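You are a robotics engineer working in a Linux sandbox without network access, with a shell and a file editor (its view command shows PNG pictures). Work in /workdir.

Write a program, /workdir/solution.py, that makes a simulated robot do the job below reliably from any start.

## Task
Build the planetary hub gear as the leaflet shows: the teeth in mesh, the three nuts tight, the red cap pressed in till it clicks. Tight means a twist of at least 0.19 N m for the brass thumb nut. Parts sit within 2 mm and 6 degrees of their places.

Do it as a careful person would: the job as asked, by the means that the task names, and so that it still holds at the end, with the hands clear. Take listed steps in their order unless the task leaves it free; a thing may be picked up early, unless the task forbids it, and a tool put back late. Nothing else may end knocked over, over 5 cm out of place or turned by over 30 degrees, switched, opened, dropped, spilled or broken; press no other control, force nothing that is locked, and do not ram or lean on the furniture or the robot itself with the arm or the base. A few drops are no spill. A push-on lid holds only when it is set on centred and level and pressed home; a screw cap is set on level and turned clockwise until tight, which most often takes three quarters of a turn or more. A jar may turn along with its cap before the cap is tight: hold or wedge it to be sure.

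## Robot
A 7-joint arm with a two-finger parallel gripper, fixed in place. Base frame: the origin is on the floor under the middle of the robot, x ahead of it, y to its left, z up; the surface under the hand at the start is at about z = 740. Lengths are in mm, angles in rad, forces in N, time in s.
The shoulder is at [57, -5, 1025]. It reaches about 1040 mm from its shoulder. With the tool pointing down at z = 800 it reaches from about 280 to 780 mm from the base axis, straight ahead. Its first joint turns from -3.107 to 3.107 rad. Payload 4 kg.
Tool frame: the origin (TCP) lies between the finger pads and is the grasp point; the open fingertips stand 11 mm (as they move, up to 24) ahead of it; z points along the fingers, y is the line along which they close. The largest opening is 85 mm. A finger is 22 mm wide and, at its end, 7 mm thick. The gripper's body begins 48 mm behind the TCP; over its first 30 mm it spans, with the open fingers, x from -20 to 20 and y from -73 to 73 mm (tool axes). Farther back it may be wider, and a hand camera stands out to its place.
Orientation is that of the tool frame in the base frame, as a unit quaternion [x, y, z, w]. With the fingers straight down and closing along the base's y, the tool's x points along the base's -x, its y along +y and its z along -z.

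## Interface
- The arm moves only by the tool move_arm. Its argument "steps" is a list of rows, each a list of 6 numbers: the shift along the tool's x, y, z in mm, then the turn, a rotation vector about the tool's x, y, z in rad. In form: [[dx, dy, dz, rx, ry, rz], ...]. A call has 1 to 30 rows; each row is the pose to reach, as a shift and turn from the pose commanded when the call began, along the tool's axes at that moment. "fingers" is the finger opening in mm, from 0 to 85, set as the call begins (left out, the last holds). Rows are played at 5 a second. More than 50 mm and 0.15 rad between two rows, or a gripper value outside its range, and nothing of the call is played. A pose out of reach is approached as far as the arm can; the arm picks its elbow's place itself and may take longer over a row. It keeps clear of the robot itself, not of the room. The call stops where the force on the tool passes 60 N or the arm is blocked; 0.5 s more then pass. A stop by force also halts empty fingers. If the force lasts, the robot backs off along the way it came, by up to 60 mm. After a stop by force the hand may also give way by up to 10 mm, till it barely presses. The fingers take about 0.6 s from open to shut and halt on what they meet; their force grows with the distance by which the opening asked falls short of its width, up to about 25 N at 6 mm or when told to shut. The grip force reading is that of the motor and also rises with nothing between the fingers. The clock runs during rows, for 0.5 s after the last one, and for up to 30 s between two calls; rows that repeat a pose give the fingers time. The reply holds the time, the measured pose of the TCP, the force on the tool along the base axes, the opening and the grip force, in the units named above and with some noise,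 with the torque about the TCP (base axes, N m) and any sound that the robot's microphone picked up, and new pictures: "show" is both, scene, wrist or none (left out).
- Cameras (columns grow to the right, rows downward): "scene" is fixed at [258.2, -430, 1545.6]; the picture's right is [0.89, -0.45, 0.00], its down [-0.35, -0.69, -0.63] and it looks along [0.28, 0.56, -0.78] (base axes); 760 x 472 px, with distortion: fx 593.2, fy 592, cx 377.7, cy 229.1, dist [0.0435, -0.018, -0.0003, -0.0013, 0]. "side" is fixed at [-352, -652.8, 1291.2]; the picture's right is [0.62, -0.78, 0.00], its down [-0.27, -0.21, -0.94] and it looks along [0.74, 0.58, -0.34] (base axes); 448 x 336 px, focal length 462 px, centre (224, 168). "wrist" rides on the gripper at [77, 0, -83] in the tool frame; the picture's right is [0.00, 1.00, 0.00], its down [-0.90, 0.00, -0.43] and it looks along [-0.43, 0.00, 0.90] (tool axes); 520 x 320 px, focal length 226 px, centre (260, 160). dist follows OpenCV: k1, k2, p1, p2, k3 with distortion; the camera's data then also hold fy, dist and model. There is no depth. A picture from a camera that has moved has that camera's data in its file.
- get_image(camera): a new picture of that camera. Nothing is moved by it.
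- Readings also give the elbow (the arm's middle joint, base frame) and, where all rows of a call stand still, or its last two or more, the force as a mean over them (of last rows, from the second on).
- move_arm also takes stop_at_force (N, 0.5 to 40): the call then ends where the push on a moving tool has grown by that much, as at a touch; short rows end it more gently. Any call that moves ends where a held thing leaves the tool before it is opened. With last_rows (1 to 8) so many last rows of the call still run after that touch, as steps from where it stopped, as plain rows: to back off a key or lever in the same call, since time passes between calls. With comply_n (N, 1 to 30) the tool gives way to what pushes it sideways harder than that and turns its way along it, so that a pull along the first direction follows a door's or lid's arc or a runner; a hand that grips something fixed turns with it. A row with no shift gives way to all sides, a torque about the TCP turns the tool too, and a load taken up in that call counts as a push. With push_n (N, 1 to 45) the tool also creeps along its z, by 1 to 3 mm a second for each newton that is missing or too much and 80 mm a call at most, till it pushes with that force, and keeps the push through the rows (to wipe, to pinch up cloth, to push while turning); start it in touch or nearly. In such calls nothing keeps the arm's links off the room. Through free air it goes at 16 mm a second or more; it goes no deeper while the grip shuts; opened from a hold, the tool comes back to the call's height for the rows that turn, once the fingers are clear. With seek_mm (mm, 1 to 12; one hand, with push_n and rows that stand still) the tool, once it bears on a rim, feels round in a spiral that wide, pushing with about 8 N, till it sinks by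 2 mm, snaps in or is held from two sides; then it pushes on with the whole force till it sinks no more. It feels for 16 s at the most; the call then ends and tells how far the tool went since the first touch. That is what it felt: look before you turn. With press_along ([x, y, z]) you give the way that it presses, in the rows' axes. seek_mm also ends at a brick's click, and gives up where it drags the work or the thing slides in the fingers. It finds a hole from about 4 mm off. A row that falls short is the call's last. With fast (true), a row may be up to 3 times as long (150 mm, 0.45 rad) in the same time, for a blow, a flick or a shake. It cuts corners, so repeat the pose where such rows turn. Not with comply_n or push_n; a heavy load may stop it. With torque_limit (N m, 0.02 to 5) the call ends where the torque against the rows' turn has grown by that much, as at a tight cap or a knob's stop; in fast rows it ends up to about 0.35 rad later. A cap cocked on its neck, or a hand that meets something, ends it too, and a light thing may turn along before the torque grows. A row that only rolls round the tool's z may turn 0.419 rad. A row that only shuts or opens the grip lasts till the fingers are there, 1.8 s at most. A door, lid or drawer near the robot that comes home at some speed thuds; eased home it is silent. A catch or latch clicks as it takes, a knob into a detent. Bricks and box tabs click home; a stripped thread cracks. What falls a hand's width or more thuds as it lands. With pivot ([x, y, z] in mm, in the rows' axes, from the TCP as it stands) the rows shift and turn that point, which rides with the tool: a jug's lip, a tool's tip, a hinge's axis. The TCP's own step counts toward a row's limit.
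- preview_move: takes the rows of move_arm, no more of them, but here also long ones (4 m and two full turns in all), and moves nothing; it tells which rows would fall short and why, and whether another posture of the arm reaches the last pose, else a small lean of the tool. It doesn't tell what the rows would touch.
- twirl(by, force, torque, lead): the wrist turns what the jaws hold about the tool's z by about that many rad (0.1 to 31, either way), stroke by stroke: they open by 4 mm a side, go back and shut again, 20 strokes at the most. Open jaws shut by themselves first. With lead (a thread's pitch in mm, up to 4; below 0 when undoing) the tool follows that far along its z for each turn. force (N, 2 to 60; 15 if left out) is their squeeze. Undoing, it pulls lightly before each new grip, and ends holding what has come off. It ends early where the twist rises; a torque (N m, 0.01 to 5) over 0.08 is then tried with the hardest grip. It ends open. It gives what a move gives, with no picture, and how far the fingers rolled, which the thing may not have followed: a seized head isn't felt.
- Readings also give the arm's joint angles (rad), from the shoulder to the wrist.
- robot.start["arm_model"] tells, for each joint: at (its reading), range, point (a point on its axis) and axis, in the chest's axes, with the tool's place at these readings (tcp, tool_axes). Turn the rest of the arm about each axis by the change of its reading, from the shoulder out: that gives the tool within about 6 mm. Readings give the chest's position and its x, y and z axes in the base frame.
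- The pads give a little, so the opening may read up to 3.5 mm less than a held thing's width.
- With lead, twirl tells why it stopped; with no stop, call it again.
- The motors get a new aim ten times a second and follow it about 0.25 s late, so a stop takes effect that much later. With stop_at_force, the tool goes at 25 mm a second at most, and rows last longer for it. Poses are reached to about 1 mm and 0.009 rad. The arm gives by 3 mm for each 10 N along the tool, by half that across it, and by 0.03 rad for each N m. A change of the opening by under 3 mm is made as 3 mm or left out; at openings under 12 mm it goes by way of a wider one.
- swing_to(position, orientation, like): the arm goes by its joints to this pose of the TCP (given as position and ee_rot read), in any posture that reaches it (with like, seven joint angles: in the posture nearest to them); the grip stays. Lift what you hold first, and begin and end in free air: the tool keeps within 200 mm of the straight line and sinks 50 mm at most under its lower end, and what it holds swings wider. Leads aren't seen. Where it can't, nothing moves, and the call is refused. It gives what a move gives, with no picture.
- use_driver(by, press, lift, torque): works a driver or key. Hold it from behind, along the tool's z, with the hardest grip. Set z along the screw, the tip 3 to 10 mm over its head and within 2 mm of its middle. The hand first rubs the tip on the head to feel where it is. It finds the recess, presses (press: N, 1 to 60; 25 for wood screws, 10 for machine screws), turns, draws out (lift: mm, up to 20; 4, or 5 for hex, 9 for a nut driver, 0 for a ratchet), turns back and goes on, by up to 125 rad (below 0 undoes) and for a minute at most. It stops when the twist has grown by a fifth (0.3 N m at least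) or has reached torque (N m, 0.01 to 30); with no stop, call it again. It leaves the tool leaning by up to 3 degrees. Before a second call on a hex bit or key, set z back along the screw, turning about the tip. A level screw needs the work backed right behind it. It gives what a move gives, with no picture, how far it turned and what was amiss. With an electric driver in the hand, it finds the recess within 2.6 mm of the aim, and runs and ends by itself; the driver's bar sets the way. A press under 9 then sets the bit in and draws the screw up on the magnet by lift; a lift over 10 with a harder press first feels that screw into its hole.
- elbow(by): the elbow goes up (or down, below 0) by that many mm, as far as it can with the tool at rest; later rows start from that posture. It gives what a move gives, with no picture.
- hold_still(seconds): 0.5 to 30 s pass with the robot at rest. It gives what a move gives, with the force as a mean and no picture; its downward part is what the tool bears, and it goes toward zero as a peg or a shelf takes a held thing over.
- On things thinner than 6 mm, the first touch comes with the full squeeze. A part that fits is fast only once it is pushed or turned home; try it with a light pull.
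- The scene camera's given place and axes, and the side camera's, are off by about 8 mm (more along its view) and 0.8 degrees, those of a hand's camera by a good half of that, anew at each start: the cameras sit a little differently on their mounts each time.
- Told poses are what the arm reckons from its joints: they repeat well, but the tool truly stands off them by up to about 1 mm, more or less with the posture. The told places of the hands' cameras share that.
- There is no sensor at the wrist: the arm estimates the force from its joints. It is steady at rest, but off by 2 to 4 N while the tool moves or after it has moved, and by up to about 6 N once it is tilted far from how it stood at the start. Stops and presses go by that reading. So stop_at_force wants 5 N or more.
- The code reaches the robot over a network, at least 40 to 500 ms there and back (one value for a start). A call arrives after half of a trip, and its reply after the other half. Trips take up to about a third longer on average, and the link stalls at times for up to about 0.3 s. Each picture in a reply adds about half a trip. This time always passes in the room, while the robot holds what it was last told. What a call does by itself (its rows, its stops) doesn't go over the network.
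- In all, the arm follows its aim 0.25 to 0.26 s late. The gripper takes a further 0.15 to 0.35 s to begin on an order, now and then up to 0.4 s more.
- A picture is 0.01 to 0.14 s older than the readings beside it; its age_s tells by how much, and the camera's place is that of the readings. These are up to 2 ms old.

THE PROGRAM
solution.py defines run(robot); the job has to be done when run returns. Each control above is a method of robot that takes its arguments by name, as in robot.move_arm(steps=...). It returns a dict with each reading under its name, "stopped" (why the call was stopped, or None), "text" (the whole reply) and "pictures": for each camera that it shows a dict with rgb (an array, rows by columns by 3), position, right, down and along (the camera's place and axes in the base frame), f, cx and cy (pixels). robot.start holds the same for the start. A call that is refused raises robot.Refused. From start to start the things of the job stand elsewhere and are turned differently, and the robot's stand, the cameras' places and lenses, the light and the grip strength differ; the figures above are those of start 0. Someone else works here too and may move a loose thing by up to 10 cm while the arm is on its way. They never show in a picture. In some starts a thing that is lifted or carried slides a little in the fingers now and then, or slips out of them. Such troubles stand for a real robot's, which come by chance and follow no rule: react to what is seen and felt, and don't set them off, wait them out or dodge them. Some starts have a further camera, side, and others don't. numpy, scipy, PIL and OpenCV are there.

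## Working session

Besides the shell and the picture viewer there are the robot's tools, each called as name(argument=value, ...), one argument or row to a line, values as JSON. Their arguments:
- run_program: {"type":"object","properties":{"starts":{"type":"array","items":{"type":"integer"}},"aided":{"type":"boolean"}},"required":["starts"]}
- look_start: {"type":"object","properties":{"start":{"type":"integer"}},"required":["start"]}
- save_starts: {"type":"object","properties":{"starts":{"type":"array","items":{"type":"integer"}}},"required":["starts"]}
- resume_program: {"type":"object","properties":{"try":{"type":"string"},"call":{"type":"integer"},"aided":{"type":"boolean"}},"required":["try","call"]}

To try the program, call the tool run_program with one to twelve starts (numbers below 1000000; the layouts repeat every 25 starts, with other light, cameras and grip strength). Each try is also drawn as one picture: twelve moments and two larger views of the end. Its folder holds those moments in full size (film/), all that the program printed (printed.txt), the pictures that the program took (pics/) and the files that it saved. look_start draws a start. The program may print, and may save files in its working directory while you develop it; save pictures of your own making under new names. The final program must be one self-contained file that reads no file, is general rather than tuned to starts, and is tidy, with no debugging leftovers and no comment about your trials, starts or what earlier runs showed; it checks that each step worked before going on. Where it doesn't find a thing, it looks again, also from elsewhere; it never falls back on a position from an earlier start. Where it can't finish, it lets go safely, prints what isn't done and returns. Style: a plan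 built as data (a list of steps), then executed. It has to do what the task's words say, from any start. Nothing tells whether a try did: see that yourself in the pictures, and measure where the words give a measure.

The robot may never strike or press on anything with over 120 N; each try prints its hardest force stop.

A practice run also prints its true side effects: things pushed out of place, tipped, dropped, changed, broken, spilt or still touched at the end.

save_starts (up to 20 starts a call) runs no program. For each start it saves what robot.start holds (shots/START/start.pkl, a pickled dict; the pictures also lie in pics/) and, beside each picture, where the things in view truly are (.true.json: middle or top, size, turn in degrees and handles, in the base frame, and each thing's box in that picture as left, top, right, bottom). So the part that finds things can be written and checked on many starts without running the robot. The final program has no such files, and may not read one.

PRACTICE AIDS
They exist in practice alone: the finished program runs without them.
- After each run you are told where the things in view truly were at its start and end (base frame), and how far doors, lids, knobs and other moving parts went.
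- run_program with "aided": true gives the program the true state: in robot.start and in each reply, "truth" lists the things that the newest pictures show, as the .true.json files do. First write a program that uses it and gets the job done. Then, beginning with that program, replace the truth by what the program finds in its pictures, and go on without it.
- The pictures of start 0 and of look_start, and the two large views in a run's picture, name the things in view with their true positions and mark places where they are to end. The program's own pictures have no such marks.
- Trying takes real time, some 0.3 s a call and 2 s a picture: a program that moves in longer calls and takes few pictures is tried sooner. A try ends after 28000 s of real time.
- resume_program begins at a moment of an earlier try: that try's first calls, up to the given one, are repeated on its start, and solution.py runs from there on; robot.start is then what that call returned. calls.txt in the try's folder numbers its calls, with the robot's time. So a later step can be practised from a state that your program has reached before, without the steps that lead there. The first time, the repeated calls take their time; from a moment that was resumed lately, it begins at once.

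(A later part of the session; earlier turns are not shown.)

```bash
cd /workdir; ls runs; head -62 runs/*3_start0/printed.txt | cut -c1-130
```

```text
002_start0
003_start0
go [541. 132. 825.] err [ 0.  -0.2 -0.6] [0.002 0.002 0.002] None 2.2 [2.3, 0.4, 0.1] 85.3
go [532.2 153.2 825. ] err [ 0.1 -0.4 -0.8] [-0.001 -0.003  0.001] None 5.6 [1.0, -0.3, -0.9] 85.3
go [511. 162. 825.] err [ 8.  -3.1 -0.6] [-0.003  0.     0.279] None 9.0 [0.9, 0.1, 0.3] 85.3
go [532.2 153.2 825. ] err [ 4.3 -8.9 -0.4] [ 0.004 -0.     0.284] None 12.5 [0.7, -0.4, 0.0] 85.3
go [541. 132. 825.] err [ -2.2 -10.7  -0.7] [0.004 0.    0.283] None 15.9 [2.8, 0.4, -0.3] 85.3
go [532.2 110.8 825. ] err [-7.7 -6.9 -0.6] [ 0.002 -0.005  0.281] None 19.3 [1.4, -0.7, -0.9] 85.3
go [511. 102. 825.] err [-8.5 -1.2 -0.8] [ 0.    -0.003  0.281] None 22.8 [1.4, -0.7, -1.9] 85.3
go [532.2 110.8 825. ] err [-7.8 -7.4 -0.6] [-0.     0.004  0.281] None 26.2 [0.9, -0.9, -0.3] 85.3
go [541. 132. 825.] err [-2.5 -9.7 -0.2] [-0.002  0.     0.277] None 29.6 [0.5, -0.6, -1.7] 85.3
go [511. 132. 825.] err [-1.1 -2.7 -0.3] [ 0.094 -0.     0.267] None 32.3 [1.5, -1.4, -0.4] 85.3
go [511. 132. 825.] err [-1.  -1.7 -0.4] [0.178 0.004 0.219] None 34.9 [1.3, -1.6, -0.5] 85.3
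go [511. 132. 850.] err [-1.1 -1.7 -0.1] [-0.002 -0.002  0.279] None 38.3 [2.6, -0.1, -0.7] 85.3
go [511. 212. 850.] err [21.  -5.1 -0.2] [0.002 0.    0.277] None 39.5 [0.8, -2.7, -1.0] 85.3
go [511.  52. 850.] err [-23.3   1.3  -0.4] [-0.002  0.     0.279] None 42.4 [1.2, -0.3, -1.8] 85.3
go [471. 132. 850.] err [ 0.4  9.6 -0.6] [ 0.002 -0.002  0.279] None 45.0 [0.2, 0.6, -1.4] 85.3
go [588. 132. 815.] err [ -4.2 -23.9  -0.6] [0.    0.002 0.279] None 47.8 [0.8, -1.8, -0.5] 85.3
go [588. 132. 860.] err [ -4.  -23.6  -0.2] [ 0.    -0.002  0.279] None 50.2 [0.3, 1.4, -1.8] 85.3
go [738. 246. 860.] err [ 21.4 -69.8  -0.3] [ 0.    -0.002  0.279] None 52.9 [1.6, -0.3, -0.1] 85.3
go [738. 246. 780.] err [ 21.8 -70.3  -0.3] [ 0.    -0.002  0.279] None 54.1 [0.5, 0.5, -0.3] 85.3
go [698. 246. 780.] err [ 23.3 -58.1  -0.6] [ 0.    -0.002  0.279] None 56.6 [1.3, -0.8, -0.1] 85.3
go [718. 246. 805.] err [ 22.1 -63.7  -0.6] [ 0.183 -0.003  0.215] None 59.8 [1.1, -0.8, -0.9] 85.3
go [718. 246. 860.] err [ 21.8 -63.8  -0.3] [-0.002  0.     0.281] None 63.2 [1.2, -0.8, -1.1] 85.3
go [596. 301. 860.] err [ 42.4 -31.9  -0.1] [ 0.    -0.002  0.281] None 64.8 [1.2, 0.2, -1.5] 85.3
go [596. 301. 808.] err [ 42.4 -32.3  -0.7] [-0.002 -0.002  0.281] None 66.0 [1.5, 0.8, -0.4] 85.3
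go [526. 301. 808.] err [ 45.4 -13.3  -0.1] [-0.002 -0.004  0.281] None 68.5 [1.2, 0.8, -0.6] 85.3
go [546. 301. 825.] err [ 44.5 -18.    0.2] [0.179 0.004 0.215] None 71.7 [0.5, -0.8, -0.2] 85.3
go [546. 301. 860.] err [ 44.5 -18.1  -0.3] [-0.002  0.002  0.281] None 74.9 [-0.3, 0.7, -0.8] 85.3
go [568. 534. 860.] err [  76.4 -111.6   -1.1] [-0.002  0.002  0.281] None 76.9 [0.8, 0.6, -1.3] 85.3
go [568. 534. 780.] err [  77.4 -111.8   -1.1] [-0.002  0.     0.281] None 78.4 [0.5, -1.1, -0.2] 85.3
go [538. 534. 780.] err [  78.1 -103.1   -0.8] [-0.002 -0.002  0.281] None 80.8 [1.8, -0.6, -0.8] 85.3
go [558. 534. 805.] err [  77.7 -109.    -0.7] [ 0.177 -0.001  0.217] None 84.0 [1.9, -1.8, -2.0] 85.3
go [558. 534. 860.] err [  77.  -109.3   -1.3] [-0.004 -0.002  0.275] None 87.4 [2.3, 0.7, -1.7] 85.3
go [617. -51. 860.] err [ -87.  -102.8   -2.4] [-0.004 -0.002  0.283] None 91.4 [0.3, 0.7, -0.8] 85.3
go [617. -51. 780.] err [ -86.3 -101.6   -2.1] [-0.004 -0.004  0.283] None 92.6 [0.3, -0.1, -1.1] 85.3
go [547. -51. 780.] err [-84.2 -82.7  -2.4] [-0.004 -0.006  0.283] None 95.0 [0.8, 0.0, -1.2] 85.3
go [567. -51. 805.] err [-85.2 -87.7  -2.5] [ 0.18  -0.001  0.214] None 98.3 [1.7, -1.2, -1.5] 85.3
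go [567. -51. 860.] err [-85.  -88.   -2.6] [-0.004 -0.002  0.279] None 101.6 [1.0, -0.6, -1.7] 85.3
go [530. -47. 860.] err [-82.8 -78.3  -2.1] [-0.002 -0.004  0.279] None 102.6 [2.1, -1.8, -0.5] 85.3
go [530. -47. 780.] err [-82.5 -78.1  -3.1] [-0.004 -0.002  0.279] None 103.8 [-0.4, 0.1, -0.4] 85.3
go [460. -47. 780.] err [-80.1 -59.   -2.4] [-0.002 -0.006  0.279] None 106.2 [0.9, 0.2, -0.4] 85.3
go [480. -47. 805.] err [-86.9 -62.4 -11.8] [0.145 0.295 0.245] None 108.8 [0.6, -1.1, -1.6] 85.3
go [480. -47. 860.] err [-71.9 -67.  -14.8] [-0.046  0.288  0.278] None 112.1 [0.7, 0.6, -0.6] 85.3
go [ 466. -101.  860.] err [-85.3 -60.8 -11.6] [-0.046  0.288  0.278] None 113.3 [2.3, 1.0, 0.0] 85.3
go [ 466. -101.  780.] err [-107.5  -54.1   -7.9] [-0.046  0.288  0.28 ] None 114.5 [2.2, -0.6, -0.6] 85.3
go [ 396. -101.  780.] err [-102.4  -36.4   12.5] [-0.042  0.292  0.28 ] None 116.9 [-0.7, -0.6, -0.8] 85.3
go [ 416. -101.  805.] err [-100.2  -42.8    3. ] [0.127 0.44  0.255] None 120.0 [0.6, -0.5, 0.0] 85.3
go [ 416. -101.  860.] err [-77.1 -49.7  -2. ] [-0.073  0.447  0.275] None 123.3 [0.1, 0.9, -0.7] 85.3
go [436.  42. 860.] err [-41.1 -60.  -10.6] [-0.069  0.447  0.275] None 124.9 [0.0, 1.0, -1.1] 85.3
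go [436.  42. 780.] err [-73.7 -49.9  -2.7] [-0.067  0.443  0.273] None 126.1 [0.2, 1.9, -1.0] 85.3
go [366.  42. 780.] err [-65.3 -33.6  27.2] [-0.067  0.441  0.275] None 128.6 [0.0, 1.2, -0.7] 85.3
go [386.  42. 805.] err [-58.2 -40.1  15.7] [0.117 0.503 0.255] None 131.7 [1.2, -0.9, -0.6] 85.3
go [386.  42. 860.] err [-31.8 -47.5   8.8] [-0.075  0.505  0.274] None 135.0 [0.4, 2.1, -0.4] 85.3
go [767. -91. 860.] err [-178.8  -90.9 -103.8] [-0.132  0.489  0.253] stopped in row 10: the force on the tool passed its limit at
go [767. -91. 780.] err [-0.1  0.6 -0.9] [0.002 0.    0.   ] None 139.8 [0.8, -0.1, -0.5] 85.3
go [747. -91. 780.] err [-0.3  0.4 -0.6] [ 0.002 -0.002  0.002] None 142.0 [0.9, 0.8, 0.8] 85.3
go [767. -91. 805.] err [ 0.1  0.6 -1.4] [ 0.004 -0.002 -0.001] None 145.3 [1.8, -0.3, -0.9] 85.3
go [ 600. -170.  860.] err [-0.4  0.9 -1. ] [ 0.002 -0.002 -0.004] None 148.6 [1.7, -1.2, -2.2] 85.3
go [430. 270. 860.] err [-0.9  0.8 -2.6] [ 0.004 -0.002 -0.004] None 151.8 [1.0, -0.5, -2.1] 85.3
go [430.3 270.  860. ] err [-1.   0.4 -2.8] [ 0.004  0.    -0.004] None 152.8 [1.1, -0.5, -2.0] 85.3
go [430.3 270.3 860. ] err [-0.5  1.1 -2.8] [ 0.004  0.    -0.004] None 153.8 [0.8, 0.1, -1.0] 85.3
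go [430.3 270.3 860.3] err [-0.5  1.1 -2. ] [ 0.004  0.    -0.004] None 154.8 [1.0, 0.5, -2.0] 85.3
go [430.6 270.3 860.3] err [-0.8  1.1 -2.1] [ 0.004  0.    -0.004] None 155.8 [0.9, 0.5, -2.0] 85.3
```

```bash
cd /workdir; tail -n +59 runs/003_start0/printed.txt | grep -v '^t:' | cut -c1-150 | sed 's/stopped in row.*/STOP/' | head -42; python3 -c "
import pickle
L=pickle.load(open('runs/003_start0/log.pkl','rb'))
for t,r,p in L[:12]: print(t,r['joint angles'],r['elbow'],r.get('joints allow a turn about the tool\'s z of'))
print(L[3][1]['text']); print(L[3][1].keys())
"; grep -h 'stopped in row 10' runs/003_start0/printed.txt | cut -c60-400
```

```text
go [430.3 270.  860. ] err [-1.   0.4 -2.8] [ 0.004  0.    -0.004] None 152.8 [1.1, -0.5, -2.0] 85.3
go [430.3 270.3 860. ] err [-0.5  1.1 -2.8] [ 0.004  0.    -0.004] None 153.8 [0.8, 0.1, -1.0] 85.3
go [430.3 270.3 860.3] err [-0.5  1.1 -2. ] [ 0.004  0.    -0.004] None 154.8 [1.0, 0.5, -2.0] 85.3
go [430.6 270.3 860.3] err [-0.8  1.1 -2.1] [ 0.004  0.    -0.004] None 155.8 [0.9, 0.5, -2.0] 85.3
go [430.6 270.6 860.3] err [-0.8  0.8 -2.1] [ 0.004  0.    -0.004] None 156.8 [0.9, 0.5, -2.0] 85.3
go [430.6 270.6 860.6] err [-0.8  0.8 -2.4] [ 0.004  0.    -0.004] None 157.8 [0.9, 0.5, -2.0] 85.3
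go [430.9 270.6 860.6] err [-0.3  0.1 -2.3] [ 0.004  0.    -0.004] None 158.8 [-0.3, 0.2, -1.5] 85.3
go [430.9 270.9 860.6] err [-0.3 -0.1 -2.3] [ 0.004  0.    -0.004] None 159.8 [-0.3, 0.2, -1.5] 85.3
go [430.9 270.9 860.9] err [-0.3 -0.1 -2.6] [ 0.004  0.    -0.004] None 160.8 [-0.3, 0.1, -1.5] 85.3
go [430. 270. 772.] err [-1.   0.2 -2.2] [ 0.004  0.    -0.004] None 162.2 [1.4, 0.8, -0.8] 85.3
go [430. 270. 772.] err [-0.8  0.2 -1.9] [ 0.004  0.    -0.004] None 163.2 [1.3, 0.8, -0.8] 85.3
go [430. 270. 745.] err [-0.7  0.6  5.8] [ 0.002  0.    -0.004] STOP
[429.3, 270.7, 750.8] [1.2, -0.4, -0.8]
go [430. 270. 772.] err [ 0.5 -0.2 -0.4] [0.002 0.    0.006] None 172.2 [2.4, 0.6, -0.4] 60.3
go [430. 270. 772.] err [ 0.5 -0.2 -0.4] [0.002 0.    0.006] None 173.2 [2.4, 0.7, -0.4] 60.3
go [430. 270. 745.] err [ 0.  -0.3 13.8] [0.002 0.    0.006] STOP
[430.0, 269.8, 758.8] [0.5, 0.0, -0.5]
go [430. 270. 772.] err [-0.1  0.5  0. ] [ 0.002  0.    -0.004] None 180.5 [1.6, -0.5, -1.1] 40.3
go [430. 270. 772.] err [-0.2  0.5 -0.3] [ 0.002  0.    -0.004] None 181.5 [1.6, -0.5, -1.1] 40.3
go [430. 270. 745.] err [-0.1 -0.1 17.5] [ 0.002  0.    -0.004] STOP
[430.1, 270.0, 762.5] [0.3, 1.9, 1.3]
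go [430. 270. 772.] err [ 0.1  0.  -0.3] [ 0.002  0.    -0.004] None 188.4 [1.8, 0.1, -1.9] 26.5
go [430. 270. 772.] err [ 0.  -0.1 -0.3] [ 0.002  0.    -0.004] None 189.4 [1.8, 0.2, -1.8] 26.5
go [430. 270. 745.] err [ 0.3  0.4 18.8] [ 0.002  0.    -0.004] STOP
[430.5, 270.5, 763.8] [0.1, 0.0, -0.5]
go [430. 270. 772.] err [ 0.2  0.4 -0.5] [0.002 0.    0.006] None 195.7 [2.1, 0.7, -2.8] 20.3
go [430. 270. 772.] err [ 0.1  0.4 -0.7] [0.002 0.    0.006] None 196.7 [2.0, 0.7, -2.8] 20.3
go [430. 270. 745.] err [ 0.4  0.2 19.1] [0.002 0.    0.006] STOP
[430.5, 270.3, 764.1] [1.1, 0.7, -0.1]
go [430. 270. 772.] err [-0.2  0.1 -0.4] [-0.006 -0.004  0.006] None 203.3 [0.0, -0.1, -1.1] 10.4
go [430. 270. 772.] err [-0.2  0.1 -0.4] [-0.006 -0.004  0.006] None 204.3 [-0.1, -0.1, -1.1] 10.4
go [430. 270. 745.] err [-0.3 -0.1 19.1] [-0.006 -0.004  0.006] STOP
[430.0, 269.9, 764.1] [2.1, 0.1, -0.8]
go [430. 270. 772.] err [-0.5 -0.5  0.4] [-0.002  0.006 -0.004] None 210.6 [-0.2, -0.9, -1.0] 0.0
go [430. 270. 772.] err [-0.5 -0.4  0.4] [-0.002  0.006 -0.004] None 211.6 [-0.3, -0.8, -1.0] 0.0
go [430. 270. 745.] err [-0.2  0.  19. ] [-0.002  0.006 -0.004] STOP
[429.8, 270.1, 764.0] [0.7, -0.5, 1.0]
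go [430. 270. 850.] err [-0.4  0.2 -0.2] [ 0.    -0.006 -0.004] None 218.2 [0.7, 1.7, -0.8] 0.0
cal0 [-0.22, 0.88, -0.853, 1.607, 0.754, 1.014, 2.267] [371.9, -77.2, 1297.0] None
cal45 [-0.246, 0.955, -1.018, 1.616, 0.894, 1.096, 2.904] [388.0, -90.9, 1272.0] None
cal90 [-0.278, 1.595, -1.92, 1.649, 1.566, 1.92, 3.063] [461.0, -128.2, 1021.0] None
cal45 [-0.344, 1.445, -1.717, 1.606, 1.442, 1.712, 2.365] [448.0, -153.0, 1083.9] None
cal0 [-0.4, 1.414, -1.676, 1.616, 1.407, 1.67, 1.627] [437.0, -172.0, 1097.0] None
cal-45 [-0.456, 1.361, -1.625, 1.684, 1.36, 1.606, 0.84] [423.0, -192.2, 1117.9] None
cal-90 [-0.485, 1.293, -1.564, 1.763, 1.299, 1.515, 0.023] [411.0, -198.0, 1145.9] None
cal-45 [-0.461, 1.368, -1.635, 1.684, 1.361, 1.609, 0.84] [423.1, -194.0, 1115.0] None
cal0 [-0.401, 1.415, -1.682, 1.62, 1.41, 1.67, 1.628] [436.9, -174.0, 1096.0] None
caltilt20 [-0.36, 1.323, -1.602, 2.019, 1.66, 1.616, 1.199] [436.0, -154.1, 1134.1] None
caltilt40 [-0.188, 1.271, -1.398, 2.253, 1.943, 1.735, 0.796] [451.1, -85.1, 1154.9] None
calt0_80 [-0.211, 1.333, -1.634, 1.515, 1.339, 1.646, 1.543] [455.9, -97.0, 1130.0] None
t: 13.6
position: [536.4, 144.5, 824.5]
ee_rot: [-0.249, 0.969, -0.001, 0.0]
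contact_force: [0.7, -0.4, 0.0]
mean force: [0.71, -0.4, 0.02]
ft_torque: [-0.11, 0.2, -0.09]
finger_gap: 85.3
gripper_force: 0.0
joint angles: [-0.344, 1.445, -1.717, 1.606, 1.442, 1.712, 2.365]
elbow: [448.0, -153.0, 1083.9]
chest position: [0.0, 0.0, 1024.8]
chest axes: [[1.0, 0.0, 0.0], [0.0, 1.0, 0.0], [0.0, 0.0, 1.0]]
dict_keys(['stopped', 'text', 't', 'position', 'ee_rot', 'contact_force', 'mean force', 'ft_torque', 'finger_gap', 'gripper_force', 'joint angles', 'elbow', 'chest position', 'chest axes', 'truth', 'pictures'])
89  0.253] stopped in row 10: the force on the tool passed its limit at 62 N (the readings are from after the stop); the commanded pose is now the measured one 137.8 [-0.2, 1.8, 4.9] 86.8
```

```bash
cd /workdir; ls runs/003_start0/film; python3 -c "
import cv2,glob,numpy as np
f=sorted(glob.glob('runs/003_start0/film/*'))
print([cv2.imread(x).shape for x in f][:3])
a=cv2.imread('shots/6/pics/000_scene.png')[0:250,390:600]
b=cv2.imread('shots/5/pics/000_scene.png')[0:180,500:700]
c=cv2.imread('shots/1/pics/000_scene.png')[30:230,270:430]
d=cv2.imread('shots/4/pics/000_scene.png')[0:170,90:270]
ims=[cv2.resize(x,None,fx=450/x.shape[0],fy=450/x.shape[0],interpolation=cv2.INTER_CUBIC) for x in (a,b,c,d)]
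ims=[(255*(x[:449]/255.)**0.6).astype(np.uint8) for x in ims]
cv2.imwrite('tmp/a.png',np.hstack(ims))
"
```

```text
00_0s.png
01_19s.png
02_38s.png
03_49s.png
04_66s.png
05_82s.png
06_98s.png
07_117s.png
08_140s.png
09_157s.png
10_189s.png
11_218s.png
[(400, 640, 3), (400, 640, 3), (400, 640, 3)]
```

View /workdir/tmp/a.png

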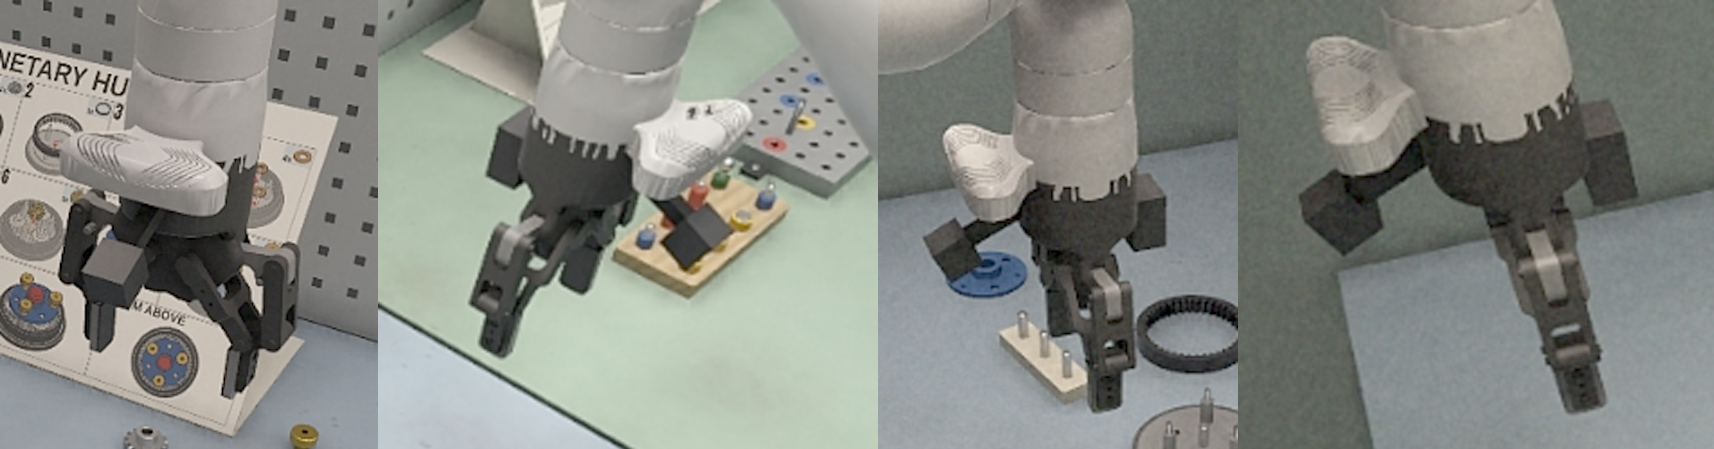

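```bash
cd /workdir; mkdir -p src; cat > src/core0.py <<'E'
import numpy as np, pickle, time
from scipy.spatial.transform import Rotation as Rot
from scipy.optimize import least_squares
CAM_P=np.array([77,0,-83.])
def attitude(yaw,lean=0.):
    return Rot.from_euler('ZY',[yaw,-lean]).as_matrix()@np.diag([1.,-1,-1])
def wrap(a): return (a+np.pi)%(2*np.pi)-np.pi
def az(p): return np.arctan2(p[1],p[0]-60)
class Arm:
    def __init__(s,robot):
        s.r=robot; s.take(robot.start); s.log=[]; s.m=robot.start['arm_model']; s.chest=np.array(robot.start['chest position'])
    def take(s,rep):
        s.rep=rep; s.p=np.array(rep['position'],float); s.R=Rot.from_quat(rep['ee_rot']).as_matrix(); s.q=np.array(rep['joint angles'])
    def fk(s,q):
        m=s.m; p=np.array(m['tcp'],float); R=np.array(m['tool_axes']).T
        for i in reversed(range(7)):
            a=np.array(m['axis'][i]); T=Rot.from_rotvec(a/np.linalg.norm(a)*(q[i]-m['at'][i])).as_matrix()
            p=T@(p-m['point'][i])+m['point'][i]; R=T@R
        return p+s.chest,R
    def ik(s,p,yaw,lean):
        R=attitude(yaw,lean); q0=np.array([az(p),.5,0,1.4,0,1.2,yaw-az(p)])
        def f(q):
            pp,RR=s.fk(q); return np.r_[pp-p,300*Rot.from_matrix(RR@R.T).as_rotvec(),30*q[2]]
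        return least_squares(f,q0).x
    def swing(s,p,yaw,lean):
        q=s.ik(np.array(p,float),yaw,lean); print('ik',q.round(2),s.q)
        s.take(s.r.swing_to(position=list(map(float,p)),orientation=list(Rot.from_matrix(attitude(yaw,lean)).as_quat()),like=list(q)))
        s.yaw,s.lean=yaw,lean; print('swung',s.p,s.q,s.rep['t'],s.rep['stopped'])
    def go(s,p,yaw,lean=0.,v=45,**kw):
        p=np.array(p,float)
        n=int(max(1,np.ceil(np.linalg.norm(p-s.p)/v),np.ceil(np.hypot(yaw-s.yaw,lean-s.lean)/0.13)))
        path=[(s.p+(p-s.p)*k/n,attitude(s.yaw+(yaw-s.yaw)*k/n,s.lean+(lean-s.lean)*k/n)) for k in range(1,n+1)]
        for i in range(0,n,20):
            rows=[list(s.R.T@(a-s.p))+list(Rot.from_matrix(s.R.T@b).as_rotvec()) for a,b in path[i:i+20]]
            s.take(s.r.move_arm(steps=rows,**kw))
        s.yaw,s.lean=yaw,lean
        e=np.linalg.norm(s.p-p)
        if e>3 or s.rep['stopped']:
            print('go',p.round(1),'err',(s.p-p).round(1),s.rep['stopped'],s.rep['t'],s.q)
            U=s.R@np.diag([1.,-1,-1]); e=Rot.from_matrix(U).as_euler('ZYX'); s.yaw=yaw+wrap(e[0]-yaw); s.lean=-e[1]
    def shot(s,tag):
        s.take(s.r.move_arm(steps=[[0]*6],show='wrist'))
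        s.log.append((tag,s.rep,s.rep['pictures']['wrist'])); print(tag,s.rep['t'],s.p,s.q)
    def cam_at(s,c,yaw,lean=0.): s.go(np.array(c)-attitude(yaw,lean)@CAM_P,yaw,lean)
E
cat src/core0.py > solution.py; cat >> solution.py <<'E'
def run(robot):
    a=Arm(robot)
    try: work(a,robot)
    finally: pickle.dump(a.log,open('log.pkl','wb'))
def work(a,robot):
    T=robot.start['truth']; T=T['things'] if isinstance(T,dict) else T
    a.swing([450,100,1000],0.2,0.2)
    for k,(A,r,l) in enumerate([(-15,420,12),(15,420,12),(45,420,12),(42,620,33),(15,620,33),(-12,620,33)]):
        A=np.radians(A); a.cam_at([60+r*np.cos(A),r*np.sin(A),1070],A,np.radians(l)); a.shot(f'survey{k}')
        T=T+a.rep['truth'] if isinstance(a.rep['truth'],list) else T+a.rep['truth']['things']
    seen={}
    for t in T: seen.setdefault(t['name'],{})[tuple(t['centre'])]=t
    c=np.array(list(seen['planet carrier'])[0],float); A=az(c)
    a.cam_at([c[0]-100,c[1],1000],A)
    far=np.hypot(c[0]-60,c[1])>620
    for k,dy in enumerate((0,0.8,1.6,0,-0.8,-1.6) if far else (0,1.2,2.4,0,-1.2,-2.4)):
        y=A+dy; a.go(np.r_[c[:2],830]-attitude(y)@[40,0,0],y); a.shot(f'cal{k}')
    a.go(np.r_[c[:2],825],A,0.6); a.shot('cal6')
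    a.cam_at(np.r_[c[:2],905],A); a.shot('cal7')
    for name,z in [('black ring gear',790),('planet pin',808),('bronze thrust washer',782),('sun gear',782),('planet gear',782),('brass thumb nut',782),('blue carrier cover',782)]:
        c=np.array(min(seen[name],key=lambda c:np.hypot(c[0]-500,c[1]-100)),float); A=az(c); r=np.hypot(c[0]-60,c[1])
        l=0 if r<690 else 0.6
        a.go(np.r_[a.p[:2],880],a.yaw,a.lean)
        u=np.array([np.cos(A),np.sin(A)])
        a.go(np.r_[c[:2]-u*(50 if r<850 else 100),880],A,l); a.shot(name+'_hi')
        a.go(np.r_[c[:2]-u*(50 if l==0 else 15),z+25*l+ (25 if robot.start['position'][0]!=450.2 else 0)],A,l); a.shot(name+'_top')
        if abs(robot.start['position'][0]-450.2)<0.01 and l==0:
            a.go(np.r_[c[:2]+u*12,z],A,0); a.shot(name+'_mid')
    a.go(np.r_[a.p[:2],880],a.yaw,a.lean)
E
```

```text
(no output)
```

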